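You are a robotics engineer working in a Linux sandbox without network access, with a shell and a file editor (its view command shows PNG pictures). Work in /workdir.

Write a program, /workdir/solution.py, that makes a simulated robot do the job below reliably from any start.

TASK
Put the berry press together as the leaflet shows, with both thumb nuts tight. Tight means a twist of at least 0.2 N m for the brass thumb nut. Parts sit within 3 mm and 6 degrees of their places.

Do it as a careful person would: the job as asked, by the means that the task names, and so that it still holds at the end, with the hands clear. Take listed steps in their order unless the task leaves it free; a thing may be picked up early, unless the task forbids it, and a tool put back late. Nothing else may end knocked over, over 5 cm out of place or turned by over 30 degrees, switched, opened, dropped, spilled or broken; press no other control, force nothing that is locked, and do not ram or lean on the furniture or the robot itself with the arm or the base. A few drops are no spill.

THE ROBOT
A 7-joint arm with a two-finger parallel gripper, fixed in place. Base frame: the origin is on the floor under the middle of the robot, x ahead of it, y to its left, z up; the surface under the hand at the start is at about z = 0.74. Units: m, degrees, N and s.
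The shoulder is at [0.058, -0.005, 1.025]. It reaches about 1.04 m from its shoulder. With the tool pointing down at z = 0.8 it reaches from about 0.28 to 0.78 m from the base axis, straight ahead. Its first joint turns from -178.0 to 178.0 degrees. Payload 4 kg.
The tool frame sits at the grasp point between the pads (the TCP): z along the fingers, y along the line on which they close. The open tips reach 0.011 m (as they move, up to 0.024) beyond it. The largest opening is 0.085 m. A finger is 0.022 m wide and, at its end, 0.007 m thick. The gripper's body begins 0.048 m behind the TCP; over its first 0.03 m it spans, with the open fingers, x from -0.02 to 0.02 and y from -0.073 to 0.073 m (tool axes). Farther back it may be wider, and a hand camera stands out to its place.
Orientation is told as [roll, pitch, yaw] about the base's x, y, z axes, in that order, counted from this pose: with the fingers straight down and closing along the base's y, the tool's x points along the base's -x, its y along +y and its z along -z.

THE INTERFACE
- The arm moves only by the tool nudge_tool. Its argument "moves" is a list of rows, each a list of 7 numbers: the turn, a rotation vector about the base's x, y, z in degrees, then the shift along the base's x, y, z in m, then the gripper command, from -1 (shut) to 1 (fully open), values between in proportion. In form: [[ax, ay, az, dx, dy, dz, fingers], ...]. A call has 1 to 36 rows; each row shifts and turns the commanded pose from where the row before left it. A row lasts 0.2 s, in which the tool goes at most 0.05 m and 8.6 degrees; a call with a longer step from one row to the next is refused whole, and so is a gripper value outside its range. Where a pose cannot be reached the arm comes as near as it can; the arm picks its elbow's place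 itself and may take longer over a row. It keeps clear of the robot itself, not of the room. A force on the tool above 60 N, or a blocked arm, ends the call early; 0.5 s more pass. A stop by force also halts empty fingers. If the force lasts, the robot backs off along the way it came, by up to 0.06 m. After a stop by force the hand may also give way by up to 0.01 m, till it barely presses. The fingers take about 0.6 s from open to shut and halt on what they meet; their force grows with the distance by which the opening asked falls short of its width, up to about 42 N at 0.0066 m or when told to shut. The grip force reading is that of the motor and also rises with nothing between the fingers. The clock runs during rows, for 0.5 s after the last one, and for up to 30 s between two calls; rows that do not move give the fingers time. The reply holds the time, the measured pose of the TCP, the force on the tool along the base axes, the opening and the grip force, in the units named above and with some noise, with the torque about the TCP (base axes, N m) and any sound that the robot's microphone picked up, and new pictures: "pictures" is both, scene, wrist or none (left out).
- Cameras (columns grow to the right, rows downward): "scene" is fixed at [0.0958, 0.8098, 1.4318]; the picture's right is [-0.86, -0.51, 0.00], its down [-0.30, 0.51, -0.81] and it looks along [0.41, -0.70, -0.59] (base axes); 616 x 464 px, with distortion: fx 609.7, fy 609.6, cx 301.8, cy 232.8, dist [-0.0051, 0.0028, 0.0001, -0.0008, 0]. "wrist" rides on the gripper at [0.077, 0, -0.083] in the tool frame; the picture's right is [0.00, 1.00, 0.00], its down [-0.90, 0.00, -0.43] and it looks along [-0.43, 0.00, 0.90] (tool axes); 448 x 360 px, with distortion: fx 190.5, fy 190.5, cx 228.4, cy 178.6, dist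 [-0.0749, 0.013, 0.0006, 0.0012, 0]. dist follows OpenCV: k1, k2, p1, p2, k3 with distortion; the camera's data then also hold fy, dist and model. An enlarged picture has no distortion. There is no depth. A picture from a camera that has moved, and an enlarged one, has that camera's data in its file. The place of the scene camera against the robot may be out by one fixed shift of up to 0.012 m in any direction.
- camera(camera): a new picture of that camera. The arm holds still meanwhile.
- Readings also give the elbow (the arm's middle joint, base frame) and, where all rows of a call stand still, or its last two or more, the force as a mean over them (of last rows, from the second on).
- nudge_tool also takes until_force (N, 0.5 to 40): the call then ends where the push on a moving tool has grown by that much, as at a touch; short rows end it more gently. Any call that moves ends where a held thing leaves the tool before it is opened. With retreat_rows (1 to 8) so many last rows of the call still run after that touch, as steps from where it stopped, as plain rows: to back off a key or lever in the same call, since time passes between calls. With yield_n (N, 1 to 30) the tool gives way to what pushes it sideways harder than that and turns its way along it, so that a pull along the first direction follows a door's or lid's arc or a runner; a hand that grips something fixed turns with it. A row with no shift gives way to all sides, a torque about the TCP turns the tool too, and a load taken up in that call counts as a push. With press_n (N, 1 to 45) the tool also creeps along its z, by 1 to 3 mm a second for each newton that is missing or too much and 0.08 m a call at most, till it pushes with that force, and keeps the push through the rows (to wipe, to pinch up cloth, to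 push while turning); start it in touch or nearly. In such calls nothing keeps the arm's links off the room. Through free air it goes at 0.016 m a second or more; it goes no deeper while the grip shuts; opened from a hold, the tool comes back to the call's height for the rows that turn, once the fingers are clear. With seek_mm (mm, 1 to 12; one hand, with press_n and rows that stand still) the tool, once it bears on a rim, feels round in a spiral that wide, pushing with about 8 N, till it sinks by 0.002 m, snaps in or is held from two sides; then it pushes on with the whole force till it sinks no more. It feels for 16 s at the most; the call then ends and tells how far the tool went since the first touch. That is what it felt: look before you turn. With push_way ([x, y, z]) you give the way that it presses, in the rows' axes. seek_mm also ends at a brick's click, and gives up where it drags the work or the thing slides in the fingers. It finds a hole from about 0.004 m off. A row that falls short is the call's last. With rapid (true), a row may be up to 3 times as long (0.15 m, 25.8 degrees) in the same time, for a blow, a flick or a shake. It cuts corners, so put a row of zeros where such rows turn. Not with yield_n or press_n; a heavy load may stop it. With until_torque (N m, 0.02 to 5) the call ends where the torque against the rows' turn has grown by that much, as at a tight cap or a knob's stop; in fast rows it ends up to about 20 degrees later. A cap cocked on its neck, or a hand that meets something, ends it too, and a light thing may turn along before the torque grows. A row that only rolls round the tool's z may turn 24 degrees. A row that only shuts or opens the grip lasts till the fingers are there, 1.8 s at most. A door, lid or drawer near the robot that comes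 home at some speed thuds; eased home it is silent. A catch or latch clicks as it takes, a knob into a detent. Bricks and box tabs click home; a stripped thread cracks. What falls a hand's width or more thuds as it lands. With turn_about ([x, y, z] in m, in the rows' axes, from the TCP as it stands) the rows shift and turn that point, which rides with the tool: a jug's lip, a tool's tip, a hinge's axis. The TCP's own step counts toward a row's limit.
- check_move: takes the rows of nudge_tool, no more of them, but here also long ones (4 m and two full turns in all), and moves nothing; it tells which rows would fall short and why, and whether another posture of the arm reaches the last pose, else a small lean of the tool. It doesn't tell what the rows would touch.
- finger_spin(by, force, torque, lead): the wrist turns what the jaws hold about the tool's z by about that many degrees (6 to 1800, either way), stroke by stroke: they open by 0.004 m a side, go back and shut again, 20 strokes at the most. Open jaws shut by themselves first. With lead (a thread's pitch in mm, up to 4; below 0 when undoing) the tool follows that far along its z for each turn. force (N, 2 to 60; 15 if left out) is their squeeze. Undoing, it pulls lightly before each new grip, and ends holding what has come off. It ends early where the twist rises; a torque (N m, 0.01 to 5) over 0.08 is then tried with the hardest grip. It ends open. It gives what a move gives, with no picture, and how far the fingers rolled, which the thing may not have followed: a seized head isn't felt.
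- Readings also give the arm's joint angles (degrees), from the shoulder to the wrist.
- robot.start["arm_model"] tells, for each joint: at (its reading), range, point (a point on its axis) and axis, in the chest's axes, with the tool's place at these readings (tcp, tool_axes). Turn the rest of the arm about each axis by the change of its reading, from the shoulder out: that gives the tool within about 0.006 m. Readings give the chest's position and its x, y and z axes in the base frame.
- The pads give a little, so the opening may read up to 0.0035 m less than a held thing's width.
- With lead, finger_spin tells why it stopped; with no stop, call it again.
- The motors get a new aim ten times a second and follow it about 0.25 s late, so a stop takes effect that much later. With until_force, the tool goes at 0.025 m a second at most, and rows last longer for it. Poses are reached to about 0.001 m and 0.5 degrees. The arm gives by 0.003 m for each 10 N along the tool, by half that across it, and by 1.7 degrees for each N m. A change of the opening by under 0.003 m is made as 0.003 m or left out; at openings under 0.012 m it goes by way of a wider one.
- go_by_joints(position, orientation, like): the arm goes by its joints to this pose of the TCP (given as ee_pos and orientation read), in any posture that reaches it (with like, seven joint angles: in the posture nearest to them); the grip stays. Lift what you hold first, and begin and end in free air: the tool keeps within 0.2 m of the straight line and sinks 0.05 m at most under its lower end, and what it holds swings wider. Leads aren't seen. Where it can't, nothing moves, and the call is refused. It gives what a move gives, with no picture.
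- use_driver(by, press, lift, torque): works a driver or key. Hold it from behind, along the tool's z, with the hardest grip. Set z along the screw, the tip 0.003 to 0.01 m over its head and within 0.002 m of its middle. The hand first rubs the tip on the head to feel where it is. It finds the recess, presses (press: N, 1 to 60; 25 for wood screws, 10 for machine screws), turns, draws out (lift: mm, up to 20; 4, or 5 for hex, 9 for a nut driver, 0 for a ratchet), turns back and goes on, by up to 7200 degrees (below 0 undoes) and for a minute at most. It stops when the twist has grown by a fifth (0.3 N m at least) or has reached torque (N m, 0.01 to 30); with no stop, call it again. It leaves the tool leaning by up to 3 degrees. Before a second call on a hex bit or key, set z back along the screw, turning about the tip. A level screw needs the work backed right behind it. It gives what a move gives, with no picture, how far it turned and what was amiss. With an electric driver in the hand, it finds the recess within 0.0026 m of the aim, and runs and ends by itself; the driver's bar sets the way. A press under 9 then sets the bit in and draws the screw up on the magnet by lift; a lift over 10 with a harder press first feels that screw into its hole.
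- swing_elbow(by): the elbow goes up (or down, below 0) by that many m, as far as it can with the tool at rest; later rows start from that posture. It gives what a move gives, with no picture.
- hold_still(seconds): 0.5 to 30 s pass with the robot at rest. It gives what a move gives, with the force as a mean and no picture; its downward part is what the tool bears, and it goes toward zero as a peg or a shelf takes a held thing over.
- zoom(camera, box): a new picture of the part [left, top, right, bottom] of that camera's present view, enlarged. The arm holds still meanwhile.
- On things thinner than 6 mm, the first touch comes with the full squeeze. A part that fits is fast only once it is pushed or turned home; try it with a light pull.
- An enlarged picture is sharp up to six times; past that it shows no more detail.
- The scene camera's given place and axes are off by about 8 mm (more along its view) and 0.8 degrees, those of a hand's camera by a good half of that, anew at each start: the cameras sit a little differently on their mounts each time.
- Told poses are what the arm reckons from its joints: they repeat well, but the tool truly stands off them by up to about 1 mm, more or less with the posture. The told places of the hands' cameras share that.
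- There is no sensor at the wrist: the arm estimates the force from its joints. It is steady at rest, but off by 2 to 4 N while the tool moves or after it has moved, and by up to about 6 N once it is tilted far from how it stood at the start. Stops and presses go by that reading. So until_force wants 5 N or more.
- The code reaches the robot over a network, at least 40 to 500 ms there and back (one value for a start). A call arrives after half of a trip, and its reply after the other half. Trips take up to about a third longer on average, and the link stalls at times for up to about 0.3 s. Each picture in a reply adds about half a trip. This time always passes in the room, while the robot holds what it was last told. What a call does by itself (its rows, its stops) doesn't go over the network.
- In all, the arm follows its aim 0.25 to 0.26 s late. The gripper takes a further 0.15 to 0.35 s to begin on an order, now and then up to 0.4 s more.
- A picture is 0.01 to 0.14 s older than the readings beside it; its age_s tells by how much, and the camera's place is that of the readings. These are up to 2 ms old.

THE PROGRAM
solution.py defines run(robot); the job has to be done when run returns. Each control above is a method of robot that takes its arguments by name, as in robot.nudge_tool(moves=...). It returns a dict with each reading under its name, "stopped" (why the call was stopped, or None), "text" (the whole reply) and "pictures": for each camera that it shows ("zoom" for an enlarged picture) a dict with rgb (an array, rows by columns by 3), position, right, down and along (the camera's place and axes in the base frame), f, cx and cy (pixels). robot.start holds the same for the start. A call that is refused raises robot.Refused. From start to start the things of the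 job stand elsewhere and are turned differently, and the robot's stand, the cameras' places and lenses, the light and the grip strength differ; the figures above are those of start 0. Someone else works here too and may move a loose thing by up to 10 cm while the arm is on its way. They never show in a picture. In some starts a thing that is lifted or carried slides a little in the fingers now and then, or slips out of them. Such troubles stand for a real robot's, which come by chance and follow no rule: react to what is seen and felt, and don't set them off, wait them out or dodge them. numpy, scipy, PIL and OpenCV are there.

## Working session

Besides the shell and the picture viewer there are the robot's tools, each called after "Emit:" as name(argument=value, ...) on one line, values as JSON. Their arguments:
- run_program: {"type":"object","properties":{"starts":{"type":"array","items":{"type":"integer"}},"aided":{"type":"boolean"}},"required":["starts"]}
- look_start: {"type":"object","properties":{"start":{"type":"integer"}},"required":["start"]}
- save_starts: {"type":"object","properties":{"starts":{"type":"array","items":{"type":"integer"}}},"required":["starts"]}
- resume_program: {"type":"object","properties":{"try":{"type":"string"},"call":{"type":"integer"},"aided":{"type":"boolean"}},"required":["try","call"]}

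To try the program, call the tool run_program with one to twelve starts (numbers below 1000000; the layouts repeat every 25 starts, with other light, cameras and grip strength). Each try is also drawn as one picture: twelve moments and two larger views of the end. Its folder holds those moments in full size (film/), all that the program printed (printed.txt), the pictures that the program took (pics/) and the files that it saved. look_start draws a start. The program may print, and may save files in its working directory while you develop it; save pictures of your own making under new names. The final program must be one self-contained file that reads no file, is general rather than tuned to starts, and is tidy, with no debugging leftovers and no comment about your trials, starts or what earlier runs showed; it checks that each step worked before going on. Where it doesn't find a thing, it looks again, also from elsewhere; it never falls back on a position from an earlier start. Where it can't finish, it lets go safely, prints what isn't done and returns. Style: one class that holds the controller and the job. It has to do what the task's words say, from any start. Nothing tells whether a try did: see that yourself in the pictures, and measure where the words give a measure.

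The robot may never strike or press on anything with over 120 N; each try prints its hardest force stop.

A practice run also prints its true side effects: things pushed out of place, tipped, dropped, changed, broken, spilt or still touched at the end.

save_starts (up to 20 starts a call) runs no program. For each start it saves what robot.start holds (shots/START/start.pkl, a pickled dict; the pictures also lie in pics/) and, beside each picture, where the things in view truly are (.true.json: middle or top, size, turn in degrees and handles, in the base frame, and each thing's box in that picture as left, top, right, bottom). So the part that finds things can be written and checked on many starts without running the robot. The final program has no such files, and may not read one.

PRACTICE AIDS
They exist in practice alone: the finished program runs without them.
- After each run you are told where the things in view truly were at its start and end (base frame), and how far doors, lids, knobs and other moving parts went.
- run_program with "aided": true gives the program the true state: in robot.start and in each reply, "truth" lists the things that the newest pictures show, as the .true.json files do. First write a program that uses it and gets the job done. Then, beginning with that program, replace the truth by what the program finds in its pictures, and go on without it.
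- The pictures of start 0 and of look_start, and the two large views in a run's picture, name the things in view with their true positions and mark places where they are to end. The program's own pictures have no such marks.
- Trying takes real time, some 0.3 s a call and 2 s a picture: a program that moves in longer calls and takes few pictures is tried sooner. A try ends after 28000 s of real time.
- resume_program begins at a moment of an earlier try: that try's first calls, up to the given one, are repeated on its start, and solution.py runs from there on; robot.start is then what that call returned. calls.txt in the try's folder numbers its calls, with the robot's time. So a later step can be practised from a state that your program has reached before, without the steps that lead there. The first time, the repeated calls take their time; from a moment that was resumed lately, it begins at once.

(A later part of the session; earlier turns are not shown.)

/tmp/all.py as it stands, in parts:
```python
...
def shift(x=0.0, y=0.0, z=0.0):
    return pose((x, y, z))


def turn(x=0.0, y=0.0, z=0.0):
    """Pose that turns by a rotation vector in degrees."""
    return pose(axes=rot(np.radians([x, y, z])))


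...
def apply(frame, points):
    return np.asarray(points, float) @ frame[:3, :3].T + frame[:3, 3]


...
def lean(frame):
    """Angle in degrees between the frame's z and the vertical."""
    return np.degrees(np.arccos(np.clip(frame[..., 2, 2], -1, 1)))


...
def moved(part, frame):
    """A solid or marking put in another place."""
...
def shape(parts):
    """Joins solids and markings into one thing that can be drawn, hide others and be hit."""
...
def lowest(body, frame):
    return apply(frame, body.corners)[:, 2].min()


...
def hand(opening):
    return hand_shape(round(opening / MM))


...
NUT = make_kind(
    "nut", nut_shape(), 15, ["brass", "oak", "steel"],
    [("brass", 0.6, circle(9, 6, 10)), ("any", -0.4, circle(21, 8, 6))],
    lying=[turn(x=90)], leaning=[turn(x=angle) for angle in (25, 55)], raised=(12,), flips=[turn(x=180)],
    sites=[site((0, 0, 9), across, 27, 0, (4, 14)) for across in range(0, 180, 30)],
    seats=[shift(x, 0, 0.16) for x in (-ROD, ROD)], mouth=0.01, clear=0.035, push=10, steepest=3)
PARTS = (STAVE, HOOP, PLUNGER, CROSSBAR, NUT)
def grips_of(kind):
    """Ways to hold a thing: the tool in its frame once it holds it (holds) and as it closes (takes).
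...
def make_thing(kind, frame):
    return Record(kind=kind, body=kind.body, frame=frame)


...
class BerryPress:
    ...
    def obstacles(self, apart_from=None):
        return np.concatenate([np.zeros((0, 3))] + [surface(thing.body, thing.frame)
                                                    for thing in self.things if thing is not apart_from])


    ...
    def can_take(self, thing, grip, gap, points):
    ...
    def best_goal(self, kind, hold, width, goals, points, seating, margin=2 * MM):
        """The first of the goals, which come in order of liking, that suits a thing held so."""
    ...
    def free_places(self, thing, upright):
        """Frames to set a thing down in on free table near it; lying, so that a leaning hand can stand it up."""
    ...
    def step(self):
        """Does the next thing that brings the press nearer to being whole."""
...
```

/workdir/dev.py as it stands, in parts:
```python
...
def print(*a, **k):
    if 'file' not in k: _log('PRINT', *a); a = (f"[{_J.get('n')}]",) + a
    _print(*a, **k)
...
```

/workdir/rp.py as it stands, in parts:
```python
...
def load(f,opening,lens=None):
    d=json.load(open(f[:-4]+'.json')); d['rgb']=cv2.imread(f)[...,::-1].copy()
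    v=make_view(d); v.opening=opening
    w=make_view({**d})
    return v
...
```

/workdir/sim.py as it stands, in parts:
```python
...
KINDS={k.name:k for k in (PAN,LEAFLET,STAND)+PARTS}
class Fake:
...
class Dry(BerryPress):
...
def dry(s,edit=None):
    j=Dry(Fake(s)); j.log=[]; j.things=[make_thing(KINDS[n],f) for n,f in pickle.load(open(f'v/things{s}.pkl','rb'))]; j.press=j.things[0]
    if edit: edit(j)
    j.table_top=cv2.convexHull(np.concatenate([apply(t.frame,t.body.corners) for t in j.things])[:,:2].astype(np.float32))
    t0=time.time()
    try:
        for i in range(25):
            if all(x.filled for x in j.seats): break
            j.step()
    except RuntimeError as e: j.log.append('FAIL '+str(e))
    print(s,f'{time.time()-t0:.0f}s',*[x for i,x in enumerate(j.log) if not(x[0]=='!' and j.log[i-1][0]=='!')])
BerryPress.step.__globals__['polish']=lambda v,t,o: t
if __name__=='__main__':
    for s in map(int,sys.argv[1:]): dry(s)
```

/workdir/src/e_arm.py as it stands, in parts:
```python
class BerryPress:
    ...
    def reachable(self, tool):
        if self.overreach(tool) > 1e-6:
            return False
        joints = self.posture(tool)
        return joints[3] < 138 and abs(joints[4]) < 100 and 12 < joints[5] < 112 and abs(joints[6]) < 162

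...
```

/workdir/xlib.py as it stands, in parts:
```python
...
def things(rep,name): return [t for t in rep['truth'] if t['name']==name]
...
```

```bash
cd /workdir; for s in 29 12; do grep -B5 -A3 "Setback" runs/022_start$s/log.txt | cut -c1-330; echo; done; for s in 29 9 11 12; do echo == $s; grep -E "finger_spin|seated nut|SHORT|OFF|SOUND" runs/022_start$s/log.txt | cut -c1-170; done
```

```text
[241 t=670 r=730]    finger_spin STOP None F [0.2, -1.1, 1.9] T [0.07, 0.05, 0.11] w 0.0419 z 0.928 120.0
[243 t=691 r=732]    press (0.4,0.2,-0.2 r[0.0, 0.0, 0.1]) 0.49
[243 t=691 r=732]    seated nut (0.2,-0.6,1.1 r[-0.3, -1.4, 5.1]) z 161.2 0.70
[243 t=691 r=732] take nut (438.2,-137.3,740.1 r[-0.0, -0.0, 1.3]) w27 tilt0 roll0 q7 -9 gap9 hold [ 0.  0. 27.]
[246 t=696 r=737]    seen (0.0,0.0,0.0 r[0.0, 0.0, 0.0]) score 0.00 width 44.9 F 0.0
[246 t=696 r=737] PRINT Setback: the nut is no longer where it was.
[246 t=696 r=737] clear_off
[267 t=724 r=775] survey 4 lens [ 0.3 -4.7 -5.1] table 0.7394 pan[603, -10, 842]L0/0.48 lea[921, 44, 871]L0/0.60 sta[549, 229, 752]L0/0.51 nut[504, -115, 747]L0/0.64
[267 t=724 r=775] take nut (503.5,-114.7,739.6 r[0.0, -0.0, 48.1]) w27 tilt0 roll-0 q7 -27 gap9 hold [ 0.  0. 27.]

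[182 t=406 r=313]    at (0.8,-1.0,0.4 r[-0.1, -0.1, 0.0]) F [-0.3, 0.3, 4.8]
[185 t=410 r=316]    press (0.2,-0.0,0.0 r[0.0, 0.0, -0.0]) 0.67
[185 t=410 r=316]    seated hoop (0.7,-0.7,-0.1 r[0.3, -0.1, -0.0]) z 95.8 0.74
[185 t=410 r=317] take plunger (724.0,252.2,740.0 r[0.0, -0.0, 17.5]) w23 tilt15 roll-0 q7 -4 gap9 hold [-2.  0. 96.]
[188 t=416 r=321]    seen (0.0,0.0,0.0 r[0.0, 0.0, 0.0]) score 0.08 width 40.3 F 0.0
[188 t=416 r=321] PRINT Setback: the plunger is no longer where it was.
[188 t=416 r=321] clear_off
[209 t=448 r=352] survey 7 lens [ 6.7  3.7 -3.1] table 0.7399 pan[620, 25, 824]L0/0.56 lea[888, -36, 871]L0/0.67 sta[518, 281, 752]L0/0.61 plu[738, 316, 790]L0/0.67 cro[690, -344, 769]L0/0.60 nut[600, -346, 747]L0/0.65 nut[417, -380, 747]L0/0.65
[209 t=448 r=352] take plunger (738.4,316.2,740.0 r[0.0, -0.0, 17.7]) w23 tilt15 roll-0 q7 -9 gap9 hold [-2.  0. 96.]

== 29
[232 t=479 r=421]    finger_spin STOP None F [0.1, -1.2, 2.4] T [0.08, 0.04, 0.07] w 0.0419 z 0.934 240.0
[236 t=505 r=426]    seated nut (-1.4,0.2,0.4 r[1.9, 0.5, 0.5]) z 167.8 0.70
[238 t=508 r=514]    finger_spin STOP None F [2.3, -1.6, 0.7] T [0.23, 0.35, 0.07] w 0.0416 z 0.9326 720.0
[239 t=558 r=610]    finger_spin STOP None F [-0.2, -0.1, 2.8] T [-0.05, 0.1, 0.06] w 0.0416 z 0.9295 720.0
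[240 t=617 r=697]    finger_spin STOP the twist at the wrist rose to the torque asked  F [0.4, -1.8, 1.4] T [0.34, 0.15, -0.05] w 0.0416 z 0.9278 486.0
[241 t=670 r=730]    finger_spin STOP None F [0.2, -1.1, 1.9] T [0.07, 0.05, 0.11] w 0.0419 z 0.928 120.0
[243 t=691 r=732]    seated nut (0.2,-0.6,1.1 r[-0.3, -1.4, 5.1]) z 161.2 0.70
[280 t=764 r=837]    finger_spin STOP None F [0.3, 0.5, 1.5] T [-0.15, 0.0, -0.06] w 0.0422 z 0.9334 240.0
[284 t=790 r=842]    seated nut (-0.4,0.7,1.2 r[-0.1, -1.5, 2.4]) z 168.4 0.69
[286 t=794 r=920]    finger_spin STOP None F [0.0, -0.5, 0.8] T [0.14, 0.1, 0.03] w 0.0422 z 0.9324 720.0
[287 t=843 r=1006]    finger_spin STOP None F [-0.4, -2.2, 0.0] T [0.29, -0.05, -0.03] w 0.0422 z 0.9307 720.0
[288 t=902 r=1091]    finger_spin STOP the twist at the wrist rose to the torque asked  F [2.0, -0.8, 2.0] T [0.09, 0.37, 0.14] w 0.0429 z 0.9293 485.0
[289 t=955 r=1126]    finger_spin STOP None F [0.1, -1.1, -0.1] T [0.12, 0.13, 0.05] w 0.0416 z 0.9292 120.0
[291 t=976 r=1129]    seated nut (-0.6,-0.5,2.1 r[0.0, -0.1, -6.3]) z 161.8 0.73
== 9
[285 t=553 r=500]    finger_spin STOP None F [0.3, -1.0, 1.8] T [0.15, 0.18, -0.01] w 0.0417 z 0.934 240.0
[289 t=579 r=504]    seated nut (-0.6,1.3,0.5 r[1.2, -0.6, -5.6]) z 167.7 0.70
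[291 t=582 r=599]    finger_spin STOP None F [-0.2, -1.5, 1.2] T [0.22, 0.01, 0.03] w 0.0417 z 0.9334 720.0
[292 t=642 r=692]    finger_spin STOP None F [-0.4, -1.7, 2.0] T [0.32, 0.05, 0.01] w 0.0417 z 0.9313 720.0
[293 t=701 r=773]    finger_spin STOP the twist at the wrist rose to the torque asked  F [-1.2, -1.0, 2.4] T [0.2, -0.16, -0.04] w 0.0417 z 0.9297 466.0
[294 t=745 r=805]    finger_spin STOP None F [0.1, -0.4, 2.0] T [0.08, 0.14, -0.09] w 0.0417 z 0.9296 120.0
[296 t=766 r=807]    seated nut (-0.0,0.4,0.7 r[0.1, -0.7, 0.7]) z 161.2 0.71
[309 t=790 r=864]    finger_spin STOP None F [-1.3, -1.5, 0.2] T [0.35, -0.1, 0.02] w 0.0417 z 0.9342 240.0
[313 t=816 r=868]    seated nut (-1.1,1.0,1.1 r[1.7, -1.3, -0.3]) z 167.7 0.67
[315 t=819 r=954]    finger_spin STOP None F [-0.8, -0.5, 1.6] T [0.04, -0.06, 0.02] w 0.0417 z 0.9334 720.0
[316 t=868 r=1044]    finger_spin STOP None F [-1.8, 0.8, 1.4] T [0.16, -0.16, -0.02] w 0.0417 z 0.9311 720.0
[317 t=928 r=1131]    finger_spin STOP the twist at the wrist rose to the torque asked  F [-0.2, -2.8, 2.1] T [0.47, 0.11, 0.13] w 0.0417 z 0.9293 466.0
[318 t=980 r=1165]    finger_spin STOP None F [-0.6, -1.3, 2.5] T [0.34, 0.03, 0.01] w 0.0417 z 0.9293 120.0
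[320 t=1001 r=1167]    seated nut (-0.3,-0.9,1.1 r[-0.4, -0.6, 1.8]) z 161.2 0.72
== 11
[231 t=459 r=405]    finger_spin STOP None F [0.5, 0.4, 1.9] T [-0.02, 0.16, 0.13] w 0.0421 z 0.9347 240.0
[235 t=486 r=410]    seated nut (1.1,0.2,-0.3 r[-0.3, -0.9, -7.3]) z 167.6 0.75
[237 t=490 r=496]    finger_spin STOP None F [-0.7, -0.1, 2.5] T [0.24, 0.08, -0.04] w 0.0421 z 0.9335 720.0
[238 t=540 r=586]    finger_spin STOP None F [1.5, 0.4, 2.5] T [0.07, 0.31, 0.05] w 0.0421 z 0.9325 720.0
[239 t=599 r=667]    finger_spin STOP the twist at the wrist rose to the torque asked  F [1.7, 0.5, 2.0] T [0.23, 0.27, 0.09] w 0.0421 z 0.9308 461.0
[240 t=651 r=686]    finger_spin STOP None F [1.6, 0.2, 0.8] T [0.12, 0.24, 0.08] w 0.0421 z 0.9302 120.0
[242 t=663 r=688]    seated nut (-0.1,-0.3,0.6 r[-0.1, 0.7, 2.4]) z 161.1 0.70
[267 t=708 r=762]    finger_spin STOP None F [-0.5, -0.5, 0.9] T [0.32, 0.05, 0.23] w 0.0423 z 0.9328 240.0
[271 t=735 r=767]    seated nut (1.5,0.3,1.1 r[0.1, -1.7, -9.4]) z 167.7 0.72
[273 t=738 r=844]    finger_spin STOP None F [1.1, 1.2, 1.0] T [-0.12, 0.31, 0.13] w 0.0423 z 0.9317 720.0
[274 t=789 r=931]    finger_spin STOP None F [1.9, -0.6, -0.4] T [0.19, 0.52, 0.1] w 0.0423 z 0.9297 720.0
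[275 t=848 r=1017]    finger_spin STOP the twist at the wrist rose to the torque asked  F [1.2, -0.4, -1.6] T [0.21, 0.17, -0.03] w 0.0428 z 0.9289 490.0
[276 t=901 r=1040]    finger_spin STOP None F [0.5, -0.6, 0.1] T [0.05, 0.09, 0.25] w 0.0421 z 0.9291 120.0
[278 t=913 r=1041]    seated nut (-0.4,0.4,0.8 r[1.3, 1.0, -1.0]) z 161.6 0.71
== 12
[258 t=569 r=486]    finger_spin STOP None F [0.3, -0.9, 0.2] T [0.21, 0.14, 0.08] w 0.0421 z 0.9351 240.0
[262 t=596 r=491]    seated nut (-0.5,-0.6,0.0 r[0.8, -0.7, 0.9]) z 167.5 0.73
[264 t=600 r=565]    finger_spin STOP None F [0.9, -2.3, -0.7] T [0.19, 0.11, 0.0] w 0.0421 z 0.9332 720.0
[265 t=649 r=644]    finger_spin STOP None F [0.1, -1.8, 1.1] T [0.15, 0.09, -0.05] w 0.0421 z 0.9304 720.0
[266 t=708 r=725]    finger_spin STOP the twist at the wrist rose to the torque asked  F [0.3, -1.6, 0.6] T [0.03, 0.14, 0.1] w 0.0424 z 0.929 483.0
[267 t=761 r=749]    finger_spin STOP the twist at the wrist rose to the torque asked  F [-0.7, -2.2, 1.2] T [0.22, -0.15, -0.06] w 0.0416 z 0.929 2.0
[269 t=776 r=751]    seated nut (0.6,-0.1,-0.2 r[-1.1, -0.9, 0.3]) z 160.0 0.69
[282 t=803 r=808]    finger_spin STOP None F [0.3, -2.0, 0.5] T [0.16, 0.13, 0.11] w 0.0421 z 0.9341 240.0
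[286 t=830 r=812]    seated nut (-0.5,0.4,0.3 r[-1.0, -0.8, 1.5]) z 167.8 0.73
[288 t=833 r=900]    finger_spin STOP None F [0.1, -1.3, 0.4] T [0.15, 0.04, 0.08] w 0.0416 z 0.932 720.0
[289 t=883 r=999]    finger_spin STOP None F [-1.7, -1.0, 0.7] T [0.16, -0.32, 0.15] w 0.0416 z 0.9303 720.0
[290 t=942 r=1093]    finger_spin STOP the twist at the wrist rose to the torque asked  F [0.1, -0.9, 0.6] T [0.14, 0.02, -0.01] w 0.0416 z 0.9295 486.0
[291 t=995 r=1131]    finger_spin STOP None F [0.2, -0.9, 0.1] T [0.23, 0.07, 0.0] w 0.0416 z 0.9295 120.0
[293 t=1015 r=1133]    seated nut (0.0,-0.2,0.6 r[0.2, -0.6, -1.9]) z 160.6 0.71
```

Emit:
run_program(starts=[32,13,15,19])

```text
start 32: the program ran to its end; ended at 1018 s after 336 calls; force stops 0; side effects: none; picture: runs/023_start32/film.png
truly, at the start (base frame, m): press pan middle [0.61, 0.024, 0.824], turned -90.0 degrees; oak stave middle [0.63, 0.351, 0.79], turned 126.0 degrees; oak stave middle [0.471, 0.209, 0.79], turned -4.0 degrees; oak stave middle [0.49, -0.015, 0.79], turned -43.0 degrees; oak stave middle [0.443, -0.067, 0.79], turned -178.0 degrees; oak stave middle [0.608, 0.43, 0.79], turned -160.0 degrees; oak stave middle [0.444, 0.387, 0.79], turned -6.0 degrees; oak stave middle [0.553, 0.402, 0.79], turned -177.0 degrees; oak stave middle [0.758, 0.079, 0.79], turned -151.0 degrees; steel hoop middle [0.56, -0.183, 0.748], turned -93.0 degrees; wooden plunger middle [0.695, 0.216, 0.791], turned -119.0 degrees; crossbar middle [0.612, -0.345, 0.769], turned 161.0 degrees; brass thumb nut middle [0.44, -0.228, 0.747], turned 66.0 degrees; brass thumb nut middle [0.574, -0.432, 0.747], turned 65.0 degrees
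truly, at the end (base frame, m): press pan middle [0.61, 0.024, 0.824], turned -90.0 degrees; oak stave middle [0.583, -0.013, 0.804], turned 135.0 degrees; oak stave middle [0.657, 0.062, 0.804], turned -45.0 degrees; oak stave middle [0.62, 0.077, 0.804], turned 0.0 degrees; oak stave middle [0.673, 0.024, 0.804], turned -90.0 degrees; oak stave middle [0.582, 0.061, 0.804], turned -135.0 degrees; oak stave middle [0.567, 0.024, 0.804], turned 90.0 degrees; oak stave middle [0.658, -0.013, 0.804], turned -135.0 degrees; oak stave middle [0.62, -0.029, 0.804], turned 180.0 degrees; steel hoop middle [0.621, 0.025, 0.844], turned -90.0 degrees; wooden plunger middle [0.62, 0.025, 0.829], turned -139.0 degrees; crossbar middle [0.62, 0.025, 0.915], turned -90.0 degrees; brass thumb nut middle [0.62, 0.116, 0.907], turned 104.0 degrees; brass thumb nut middle [0.62, -0.068, 0.907], turned 93.0 degrees; press leaflet middle [0.917, -0.103, 0.873], turned -90.0 degrees
[139] Setback: the stave slipped out of the fingers.
[265] Setback: the nut is no longer where it was.
[336] The press is together and both nuts are tight.
[336] sim 1018s real 1201s cpu 77s

start 13: the program ran to its end; ended at 899 s after 267 calls; force stops 0; side effects: none; picture: runs/023_start13/film.png
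truly, at the start (base frame, m): press pan middle [0.637, -0.019, 0.824], turned -68.0 degrees; oak stave middle [0.484, 0.173, 0.79], turned -113.0 degrees; oak stave middle [0.436, 0.088, 0.79], turned -67.0 degrees; oak stave middle [0.457, 0.221, 0.79], turned -154.0 degrees; oak stave middle [0.541, 0.42, 0.79], turned -63.0 degrees; oak stave middle [0.657, 0.394, 0.79], turned 106.0 degrees; oak stave middle [0.426, 0.152, 0.79], turned -8.0 degrees; oak stave middle [0.709, 0.364, 0.79], turned 26.0 degrees; oak stave middle [0.432, -0.044, 0.79], turned 79.0 degrees; steel hoop middle [0.423, -0.224, 0.748], turned 177.0 degrees; wooden plunger middle [0.719, 0.21, 0.791], turned -179.0 degrees; crossbar middle [0.679, -0.335, 0.769], turned 159.0 degrees; brass thumb nut middle [0.733, -0.219, 0.747], turned 27.0 degrees; brass thumb nut middle [0.564, -0.212, 0.747], turned -30.0 degrees
truly, at the end (base frame, m): press pan middle [0.637, -0.02, 0.824], turned -68.0 degrees; oak stave middle [0.695, -0.037, 0.804], turned -113.0 degrees; oak stave middle [0.627, 0.033, 0.804], turned -158.0 degrees; oak stave middle [0.667, 0.033, 0.804], turned 157.0 degrees; oak stave middle [0.625, -0.064, 0.804], turned 157.0 degrees; oak stave middle [0.597, 0.004, 0.804], turned 67.0 degrees; oak stave middle [0.695, 0.004, 0.804], turned -68.0 degrees; oak stave middle [0.597, -0.036, 0.804], turned -68.0 degrees; oak stave middle [0.666, -0.065, 0.804], turned 22.0 degrees; steel hoop middle [0.646, -0.017, 0.844], turned -68.0 degrees; wooden plunger middle [0.646, -0.016, 0.829], turned 146.0 degrees; crossbar middle [0.647, -0.016, 0.915], turned 112.0 degrees; brass thumb nut middle [0.681, -0.101, 0.907], turned 36.0 degrees; brass thumb nut middle [0.612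, 0.069, 0.907], turned -31.0 degrees; press leaflet middle [0.899, 0.043, 0.873], turned -88.0 degrees; stave stand middle [0.604, 0.272, 0.752], turned -87.0 degrees
[267] The press is together and both nuts are tight.
[267] sim 898s real 1144s cpu 38s

start 15: the program ran to its end; ended at 984 s after 320 calls; force stops 0; side effects: none; picture: runs/023_start15/film.png
truly, at the start (base frame, m): press pan middle [0.624, 0.061, 0.824], turned -89.0 degrees; oak stave middle [0.783, 0.319, 0.79], turned -34.0 degrees; oak stave middle [0.526, 0.474, 0.79], turned -168.0 degrees; oak stave middle [0.586, 0.472, 0.79], turned -89.0 degrees; oak stave middle [0.439, 0.27, 0.79], turned -1.0 degrees; oak stave middle [0.52, 0.15, 0.747], turned 24.0 degrees; oak stave middle [0.589, 0.206, 0.79], turned -164.0 degrees; oak stave middle [0.755, 0.18, 0.79], turned -122.0 degrees; oak stave middle [0.423, 0.337, 0.79], turned -14.0 degrees; steel hoop middle [0.589, -0.159, 0.748], turned 159.0 degrees; wooden plunger middle [0.691, 0.405, 0.791], turned -78.0 degrees; crossbar middle [0.736, -0.26, 0.769], turned -77.0 degrees; brass thumb nut middle [0.428, 0.078, 0.747], turned -134.0 degrees; brass thumb nut middle [0.667, -0.29, 0.747], turned -178.0 degrees; stave stand middle [0.533, 0.323, 0.752], turned -89.0 degrees
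truly, at the end (base frame, m): press pan middle [0.624, 0.061, 0.824], turned -89.0 degrees; oak stave middle [0.596, 0.024, 0.804], turned -44.0 degrees; oak stave middle [0.686, 0.061, 0.804], turned -90.0 degrees; oak stave middle [0.67, 0.099, 0.804], turned 136.0 degrees; oak stave middle [0.633, 0.114, 0.804], turned 0.0 degrees; oak stave middle [0.58, 0.06, 0.804], turned 91.0 degrees; oak stave middle [0.671, 0.024, 0.804], turned 46.0 degrees; oak stave middle [0.595, 0.098, 0.804], turned -134.0 degrees; oak stave middle [0.634, 0.008, 0.804], turned 1.0 degrees; steel hoop middle [0.633, 0.062, 0.844], turned 91.0 degrees; wooden plunger middle [0.633, 0.061, 0.829], turned -120.0 degrees; crossbar middle [0.633, 0.062, 0.915], turned 90.0 degrees; brass thumb nut middle [0.632, 0.153, 0.907], turned -146.0 degrees; brass thumb nut middle [0.634, -0.031, 0.907], turned -163.0 degrees; press leaflet middle [0.906, 0.062, 0.873], turned -88.0 degrees
[262] Setback: the fingers did not close squarely on the nut.
[320] The press is together and both nuts are tight.
[320] sim 984s real 1219s cpu 52s

start 19: the program ran to its end; ended at 1039 s after 323 calls; force stops 0; side effects: none; picture: runs/023_start19/film.png
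truly, at the start (base frame, m): press pan middle [0.483, -0.073, 0.824], turned -123.0 degrees; oak stave middle [0.635, 0.275, 0.79], turned -159.0 degrees; oak stave middle [0.443, 0.389, 0.79], turned 150.0 degrees; oak stave middle [0.435, 0.293, 0.79], turned -64.0 degrees; oak stave middle [0.685, 0.357, 0.79], turned 138.0 degrees; oak stave middle [0.611, 0.42, 0.79], turned 26.0 degrees; oak stave middle [0.715, 0.06, 0.79], turned -36.0 degrees; oak stave middle [0.777, 0.163, 0.79], turned 81.0 degrees; oak stave middle [0.481, 0.254, 0.79], turned 31.0 degrees; steel hoop middle [0.521, -0.383, 0.748], turned -145.0 degrees; wooden plunger middle [0.702, 0.197, 0.791], turned -8.0 degrees; crossbar middle [0.661, -0.203, 0.769], turned -89.0 degrees; brass thumb nut middle [0.763, -0.199, 0.747], turned -176.0 degrees; brass thumb nut middle [0.722, -0.38, 0.747], turned -22.0 degrees; stave stand middle [0.55, 0.279, 0.752], turned -90.0 degrees
truly, at the end (base frame, m): press pan middle [0.483, -0.073, 0.824], turned -123.0 degrees; oak stave middle [0.543, -0.067, 0.804], turned 102.0 degrees; oak stave middle [0.479, -0.027, 0.804], turned -168.0 degrees; oak stave middle [0.463, -0.123, 0.804], turned -33.0 degrees; oak stave middle [0.447, -0.05, 0.804], turned -122.0 degrees; oak stave middle [0.502, -0.131, 0.804], turned 12.0 degrees; oak stave middle [0.519, -0.033, 0.804], turned -33.0 degrees; oak stave middle [0.439, -0.09, 0.804], turned -78.0 degrees; oak stave middle [0.536, -0.107, 0.804], turned 58.0 degrees; steel hoop middle [0.491, -0.078, 0.844], turned -122.0 degrees; wooden plunger middle [0.491, -0.078, 0.829], turned -45.0 degrees; crossbar middle [0.491, -0.078, 0.915], turned 57.0 degrees; brass thumb nut middle [0.54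, -0.001, 0.907], turned 144.0 degrees; brass thumb nut middle [0.441, -0.156, 0.907], turned -41.0 degrees
[276] Setback: the nut slipped out of the fingers.
[323] The press is together and both nuts are tight.
[323] sim 1039s real 1224s cpu 53s
```

```bash
cd /workdir; for s in 32 15 19; do echo == $s; grep -B4 -A4 "Setback" runs/023_start$s/log.txt | cut -c1-300; done; for s in 32 13 15 19; do echo == $s; grep -E "SHORT|OFF|SOUND|nudge_tool STOP" runs/023_start$s/log.txt | cut -c1-170; grep -c "torque asked" runs/023_start$s/log.txt; done
```

```text
== 32
[133 t=258 r=257] take stave (443.9,386.6,740.5 r[0.0, 0.0, -5.8]) w14 tilt0 roll-0 q7 -51 gap9 hold [ 0.  0. 86.]
[138 t=268 r=263]    seen (-0.5,-0.6,0.1 r[-0.0, 0.0, -0.2]) score 0.70 width 14.1 F 20.8
[138 t=268 r=263] insert (-37.5,37.5,14.0 r[-0.0, -0.0, -135.0])
[139 t=268 r=265]    nudge_tool STOP stopped in row 7: the held thing left the tool;  F [-1.1, -0.1, -0.7] T [-0.03, -0.1, 0.01] w 0.0 z 0.8752 
[139 t=270 r=265] PRINT Setback: the stave slipped out of the fingers.
[139 t=270 r=265] clear_off
[165 t=325 r=319] search_seats []
[165 t=325 r=325] survey 10 lens [ 4.8 -1.3 -9.9] table 0.7408 pan[620, 24, 825]L0/0.53 lea[919, -102, 873]L0/0.62 sta[550, 279, 753]L0/0.52 plu[695, 215, 792]L0/0.65 cro[612, -345, 770]L0/0.58 hoo[560, -184, 749]L0/0.57 sta[629, 351, 791]L0/0.62 nut[441, -228, 749]L0/0.63 nut[575, -431, 747]L0/0.60
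[165 t=325 r=325] take stave (629.4,351.0,740.8 r[0.0, -0.0, 124.7]) w14 tilt0 roll-0 q7 -87 gap9 hold [ 0.  0. 86.]
--
[262 t=510 r=506]    press (-0.1,-0.3,-0.1 r[0.0, 0.0, -0.1]) 0.58
[262 t=510 r=507]    seated crossbar (0.0,-0.1,-0.4 r[0.5, -0.0, 0.1]) z 145.7 0.62
[262 t=510 r=507] take nut (440.9,-228.2,741.3 r[0.0, -0.0, -48.2]) w27 tilt0 roll-0 q7 13 gap9 hold [ 0.  0. 27.]
[265 t=516 r=511]    seen (0.0,0.0,0.0 r[0.0, 0.0, 0.0]) score 0.00 width 44.8 F 0.1
[265 t=516 r=511] PRINT Setback: the nut is no longer where it was.
[265 t=516 r=511] clear_off
[286 t=544 r=541] survey 5 lens [ 4.8 -1.3 -9.9] table 0.7408 pan[620, 24, 843]L0/0.52 lea[919, -102, 872]L0/0.58 sta[550, 279, 753]L0/0.53 nut[575, -431, 747]L0/0.61 nut[423, -290, 748]L0/0.62
[286 t=544 r=541] take nut (422.7,-290.2,740.8 r[-0.0, -0.0, -1.6]) w27 tilt0 roll0 q7 7 gap9 hold [ 0.  0. 27.]
[291 t=562 r=551]    seen (-0.3,-0.2,0.0 r[-0.0, -0.0, 3.9]) score 0.74 width 28.1 F 20.6
== 15
[256 t=688 r=812]    press (-0.3,1.2,-0.6 r[0.0, 0.0, -0.3]) 0.55
[256 t=688 r=813]    seated nut (-0.7,0.5,1.2 r[0.5, 0.0, -1.1]) z 161.8 0.72
[256 t=688 r=813] take nut (668.5,-289.3,739.6 r[0.0, 0.0, -2.8]) w27 tilt0 roll-0 q7 -7 gap9 hold [ 0.  0. 27.]
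[262 t=699 r=820]    seen (-1.5,-0.3,0.2 r[0.0, -0.0, 1.6]) score 0.74 width 44.8 F 0.1
[262 t=699 r=820] PRINT Setback: the fingers did not close squarely on the nut.
[262 t=699 r=820] clear_off
[283 t=726 r=849] survey 4 lens [-4.8 -7.2 12.8] table 0.739 pan[634, 62, 842]L0/0.52 lea[909, 63, 871]L0/0.64 sta[533, 325, 751]L0/0.58 nut[759, -319, 747]L0/0.67
[283 t=726 r=850] take nut (759.2,-318.7,739.6 r[0.0, 0.0, 3.6]) w27 tilt15 roll-0 q7 -2 gap9 hold [ 2. -1. 29.]
[288 t=747 r=861]    seen (-1.6,0.1,0.0 r[0.0, 0.0, 0.3]) score 0.72 width 27.2 F 34.8
== 19
[270 t=748 r=838] take nut (605.2,-315.9,739.8 r[0.0, 0.0, -60.8]) w27 tilt0 roll-0 q7 -1 gap9 hold [ 0.  0. 27.]
[275 t=758 r=845]    seen (-0.0,-0.0,-0.0 r[0.0, 0.0, -0.2]) score 0.75 width 27.1 F 27.5
[275 t=758 r=845] insert (-92.0,0.0,160.0 r[-0.0, -0.0, -105.0])
[276 t=758 r=848]    nudge_tool STOP stopped in row 9: the held thing left the tool;  F [0.2, -1.5, -0.1] T [0.37, 0.01, 0.09] w 0.0 z 0.8023 
[276 t=761 r=848] PRINT Setback: the nut slipped out of the fingers.
[276 t=761 r=848] clear_off
[298 t=792 r=883] survey 4 lens [-5.1  0.3 -0.6] table 0.7401 pan[491, -78, 842]L0/0.55 lea[911, 24, 871]L0/0.63 sta[549, 280, 752]L0/0.59 nut[548, -246, 747]L0/0.66
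[298 t=792 r=883] take nut (548.2,-246.0,740.2 r[0.0, 0.0, -46.2]) w27 tilt0 roll-0 q7 11 gap9 hold [ 0.  0. 27.]
[303 t=815 r=896]    seen (-0.6,-1.2,-0.1 r[0.0, -0.0, -0.1]) score 0.75 width 28.1 F 26.5
== 32
[139 t=268 r=265]    nudge_tool STOP stopped in row 7: the held thing left the tool;  F [-1.1, -0.1, -0.7] T [-0.03, -0.1, 0.01] w 0.0 z 0.8752 
2
== 13
4
== 15
3
== 19
[276 t=758 r=848]    nudge_tool STOP stopped in row 9: the held thing left the tool;  F [0.2, -1.5, -0.1] T [0.37, 0.01, 0.09] w 0.0 z 0.8023 
2
```

View /workdir/runs/023_start19/film.png

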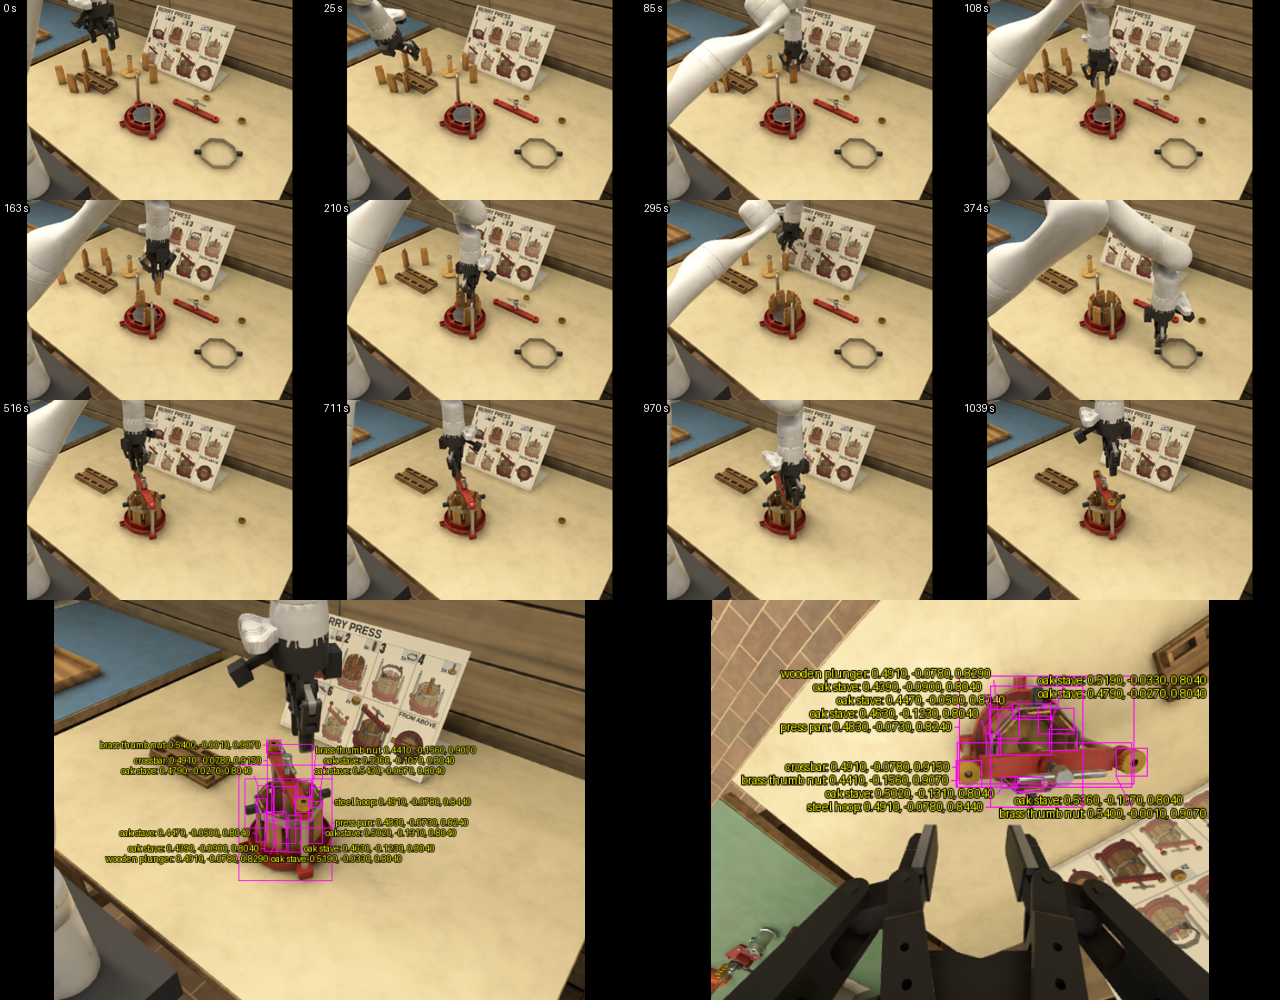

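```bash
cd /workdir; cat > sim2.py <<'E'
from sim import *
def mk(name,att,yaw):
    def edit(j):
        order=[k.name for k in PARTS]
        for s in j.seats:
            if order.index(s.kind.name)<order.index(name):
                s.filled=True; j.press.body=shape(j.press.body.parts+[moved(p,s.frame) for p in s.kind.body.parts])
        j.things=[t for t in j.things if t.kind.name not in order[:order.index(name)]]
        t=next(t for t in j.things if t.kind.name==name)
        at=turn(z=yaw)@att; m=apply(t.frame,t.body.middle)
        t.frame=shift(m[0],m[1],0.74)@shift(*-apply(at,t.body.middle)[:2],-lowest(t.body,at))@at
        j.seats=[s for s in j.seats if order.index(s.kind.name)<=order.index(name)]
        j.log.append(f'{name} lean{lean(att):.0f} yaw{yaw}')
    return edit
s=int(sys.argv[1])
for name,att in (('plunger',turn(x=110)),('crossbar',turn(x=95)),('nut',turn(x=90)),('nut',turn(x=180))):
    for yaw in (0,90,200):
        dry(s,mk(name,att,yaw))
E
(python sim2.py 0 > /tmp/a.txt 2>&1 &  python sim2.py 5 > /tmp/b.txt 2>&1; wait); cut -c1-260 /tmp/a.txt /tmp/b.txt | sed 's/!reach\[[^]]*\]//'
```

```text
0 0s plunger lean110 yaw0 FAIL no way was found to take the plunger
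0 0s plunger lean110 yaw90 FAIL no way was found to take the plunger
0 0s plunger lean110 yaw200 FAIL no way was found to take the plunger
0 0s crossbar lean95 yaw0 FAIL no way was found to take the crossbar
0 0s crossbar lean95 yaw90 FAIL no way was found to take the crossbar
0 0s crossbar lean95 yaw200 FAIL no way was found to take the crossbar
0 5s nut lean90 yaw0 nu:w27t0z27 nu:w27t30z26 >park0/t60 nu:w27t0z27
0 5s nut lean90 yaw90 nu:w27t0z27 nu:w27t0z9 >park90/t0 nu:w27t30z26 >park0/t60 nu:w27t0z27
0 7s nut lean90 yaw200 nu:w27t0z27 nu:w27t0z9 >park90/t0 nu:w27t30z26 >park0/t60 nu:w27t0z27
0 3s nut lean180 yaw0 nu:w27t0z27 FAIL no way was found to take the nut
0 3s nut lean180 yaw90 nu:w27t0z27 FAIL no way was found to take the nut
0 4s nut lean180 yaw200 nu:w27t0z27 FAIL no way was found to take the nut
5 2s plunger lean110 yaw0 pl:w23t50z97 >park0/t60 pl:w23t0z96
5 0s plunger lean110 yaw90 FAIL no way was found to take the plunger
5 2s plunger lean110 yaw200 pl:w23t50r-5z89 >park0/t60 pl:w23t0z96
5 0s crossbar lean95 yaw0 FAIL no way was found to take the crossbar
5 0s crossbar lean95 yaw90 FAIL no way was found to take the crossbar
5 0s crossbar lean95 yaw200 FAIL no way was found to take the crossbar
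5 4s nut lean90 yaw0 nu:w27t0z27 nu:w27t0z9 >park90/t0 nu:w27t30z26 >park0/t60 nu:w27t0z27
5 3s nut lean90 yaw90 nu:w27t0z27 nu:w27t0z9 >park90/t0 nu:w27t30z26 >park0/t60 nu:w27t0z27
5 26s nut lean90 yaw200 nu:w27t0z27 nu:w27t0z9 >park90/t0 nu:w27t0z9 >park90/t0 nu:w27t0z9 >park90/t0 nu:w27t0z9 >park90/t0 nu:w27t0z9 >park90/t0 nu:w27t0z9 >park90/t0 nu:w27t0z9 >park90/t0 nu:w27t0z9 >park90/t0 nu:w27t0z9 >park90/t0 nu:w27t0z9 >park90/t0 nu:w
5 1s nut lean180 yaw0 nu:w27t0z27 FAIL no way was found to take the nut
5 1s nut lean180 yaw90 nu:w27t0z27 FAIL no way was found to take the nut
5 1s nut lean180 yaw200 nu:w27t0z27 FAIL no way was found to take the nut
```

```bash
cd /workdir; python - <<'E'
s=open('sim.py').read()
a="    if edit: edit(j)\n"
s=s.replace(a,"")
s=s.replace("    t0=time.time()\n    try:", a+"    t0=time.time()\n    try:")
s=s.replace("for i in range(25):","for i in range(25 if edit is None else 8):")
open('sim.py','w').write(s)
E
(python sim2.py 0 > /tmp/a.txt 2>&1 &  python sim2.py 5 > /tmp/b.txt 2>&1; wait); cut -c1-220 /tmp/a.txt /tmp/b.txt | sed 's/!reach\[[^]]*\]//'
```

```text
0 4s plunger lean110 yaw0 pl:w23t50z64 >park0/t60 pl:w23t0z96
0 3s plunger lean110 yaw90 pl:w23t25z75 >park110/t25 pl:w23t50r-5z69 >park0/t60 pl:w23t0z96
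0 3s plunger lean110 yaw200 pl:w23t58r-28z61 >park0/t60 pl:w23t0z96
0 0s crossbar lean95 yaw0 FAIL no way was found to take the crossbar
0 0s crossbar lean95 yaw90 FAIL no way was found to take the crossbar
0 0s crossbar lean95 yaw200 FAIL no way was found to take the crossbar
0 5s nut lean90 yaw0 nu:w27t0z27 nu:w27t30z26 >park0/t60 nu:w27t0z27
0 5s nut lean90 yaw90 nu:w27t0z27 nu:w27t0z9 >park90/t0 nu:w27t30z26 >park0/t60 nu:w27t0z27
0 8s nut lean90 yaw200 nu:w27t0z27 nu:w27t0z9 >park90/t0 nu:w27t0z9 >park90/t0 nu:w27t0z9 >park90/t0 nu:w27t0z9 >park90/t0 nu:w27t0z9 >park90/t0 nu:w27t0z9 >park90/t0 nu:w27t0z9 >park90/t0
0 1s nut lean180 yaw0 nu:w27t0z27 FAIL no way was found to take the nut
0 1s nut lean180 yaw90 nu:w27t0z27 FAIL no way was found to take the nut
0 1s nut lean180 yaw200 nu:w27t0z27 FAIL no way was found to take the nut
5 4s plunger lean110 yaw0 pl:w23t50z97 >park0/t60 pl:w23t0z96
5 3s plunger lean110 yaw90 pl:w23t10z81 >park110/t10 pl:w23t50z97 >park0/t60 pl:w23t0z96
5 3s plunger lean110 yaw200 pl:w23t50r-5z89 >park0/t60 pl:w23t0z96
5 0s crossbar lean95 yaw0 FAIL no way was found to take the crossbar
5 0s crossbar lean95 yaw90 FAIL no way was found to take the crossbar
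5 0s crossbar lean95 yaw200 FAIL no way was found to take the crossbar
5 4s nut lean90 yaw0 nu:w27t0z27 nu:w27t0z9 >park90/t0 nu:w27t30z26 >park0/t60 nu:w27t0z27
5 3s nut lean90 yaw90 nu:w27t0z27 nu:w27t0z9 >park90/t0 nu:w27t30z26 >park0/t60 nu:w27t0z27
5 5s nut lean90 yaw200 nu:w27t0z27 nu:w27t0z9 >park90/t0 nu:w27t30z26 >park0/t60 nu:w27t0z27
5 1s nut lean180 yaw0 nu:w27t0z27 FAIL no way was found to take the nut
5 1s nut lean180 yaw90 nu:w27t0z27 FAIL no way was found to take the nut
5 1s nut lean180 yaw200 nu:w27t0z27 FAIL no way was found to take the nut
```

```bash
cd /workdir; cat > sim3.py <<'E'
import sim,sys
from sim import *
exec(open('sim2.py').read().split("s=int(")[0].split('\n',1)[1])
def build(s,edit):
    j=Dry(Fake(s)); j.log=[]; j.things=[make_thing(KINDS[n],f) for n,f in pickle.load(open(f'v/things{s}.pkl','rb'))]; j.press=j.things[0]
    j.table_top=cv2.convexHull(np.concatenate([apply(t.frame,t.body.corners) for t in j.things])[:,:2].astype(np.float32)); edit(j); return j
def why(j,t,upright):
    import collections
    c=collections.Counter()
    places=j.free_places(t,upright); g=grips_of(t.kind)
    print('places',len(places))
    if not places: return
    at_goal=np.degrees(np.arccos(np.clip(-np.array(places)[:,2,:3]@g.holds[:,:3,2].T,-1,1))).min(0)
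    tools=t.frame@g.takes; us=(at_goal<61)[:,None]&(lean(tools)>118)&(abs(tools[...,2,1])<.5); pts=j.obstacles(t)
    for k,r in np.argwhere(us):
        if r: continue
        grip=Record(take=g.takes[k,r],hold=g.holds[k],width=g.widths[k]); tool=tools[k,r]
        key=(round(180-lean(tool)),'camlow' if tool[2,0]<0 else 'camhigh',round(at_goal[k]))
        if not j.reachable(tool): c[key+('unreach',)]+=1
        elif lowest(hand(grip.width),tool)<j.table+.002: c[key+('table',)]+=1
        elif not j.can_take(t,grip,.005,pts): c[key+('take',)]+=1
        else: c[key+('goal ok' if j.best_goal(t.kind,grip.hold,grip.width,places,pts,False) is not None else 'nogoal',)]+=1
    for k in sorted(c): print(k,c[k])
if __name__=='__main__':
    j=build(0,mk('nut',turn(x=180),0)); t=next(t for t in j.things if t.kind is NUT); print(t.frame[:3,3]); why(j,t,False)
    j=build(0,mk('nut',turn(x=90),200))
    for i in range(3): j.step()
    t=next(t for t in j.things if t.kind is NUT); print(j.log,t.frame.round(2)); why(j,t,True)
E
python sim3.py
```

```text
[ 0.66230285 -0.13636821  0.7545    ]
places 46
(30, 'camhigh', 60, 'table') 12
(30, 'camlow', 60, 'table') 12
(45, 'camhigh', 45, 'table') 12
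(45, 'camhigh', 52, 'table') 12
(45, 'camhigh', 52, 'unreach') 12
(45, 'camlow', 45, 'table') 12
(45, 'camlow', 52, 'table') 12
(45, 'camlow', 52, 'unreach') 12
(60, 'camhigh', 30, 'unreach') 12
(60, 'camhigh', 41, 'table') 12
(60, 'camhigh', 41, 'unreach') 12
(60, 'camlow', 30, 'unreach') 12
(60, 'camlow', 41, 'table') 12
(60, 'camlow', 41, 'unreach') 12
['nut lean90 yaw200', 'nu:w27t0z27', 'nu:w27t0z9', '>park90/t0', 'nu:w27t0z9', '>park90/t0'] [[-0.87  0.   -0.5   0.68]
 [-0.5  -0.    0.87 -0.15]
 [ 0.    1.    0.    0.75]
 [ 0.    0.    0.    1.  ]]
places 120
(30, 'camhigh', 60, 'nogoal') 6
(30, 'camhigh', 60, 'table') 6
(30, 'camlow', 60, 'nogoal') 3
(30, 'camlow', 60, 'table') 6
(30, 'camlow', 60, 'take') 3
(41, 'camhigh', 60, 'table') 12
(41, 'camlow', 60, 'table') 12
(45, 'camhigh', 45, 'nogoal') 4
(45, 'camhigh', 45, 'table') 8
(45, 'camlow', 45, 'table') 8
(45, 'camlow', 45, 'take') 4
(52, 'camhigh', 45, 'table') 12
(52, 'camlow', 45, 'table') 12
(60, 'camhigh', 30, 'table') 8
(60, 'camhigh', 30, 'take') 4
(60, 'camlow', 30, 'table') 12
```

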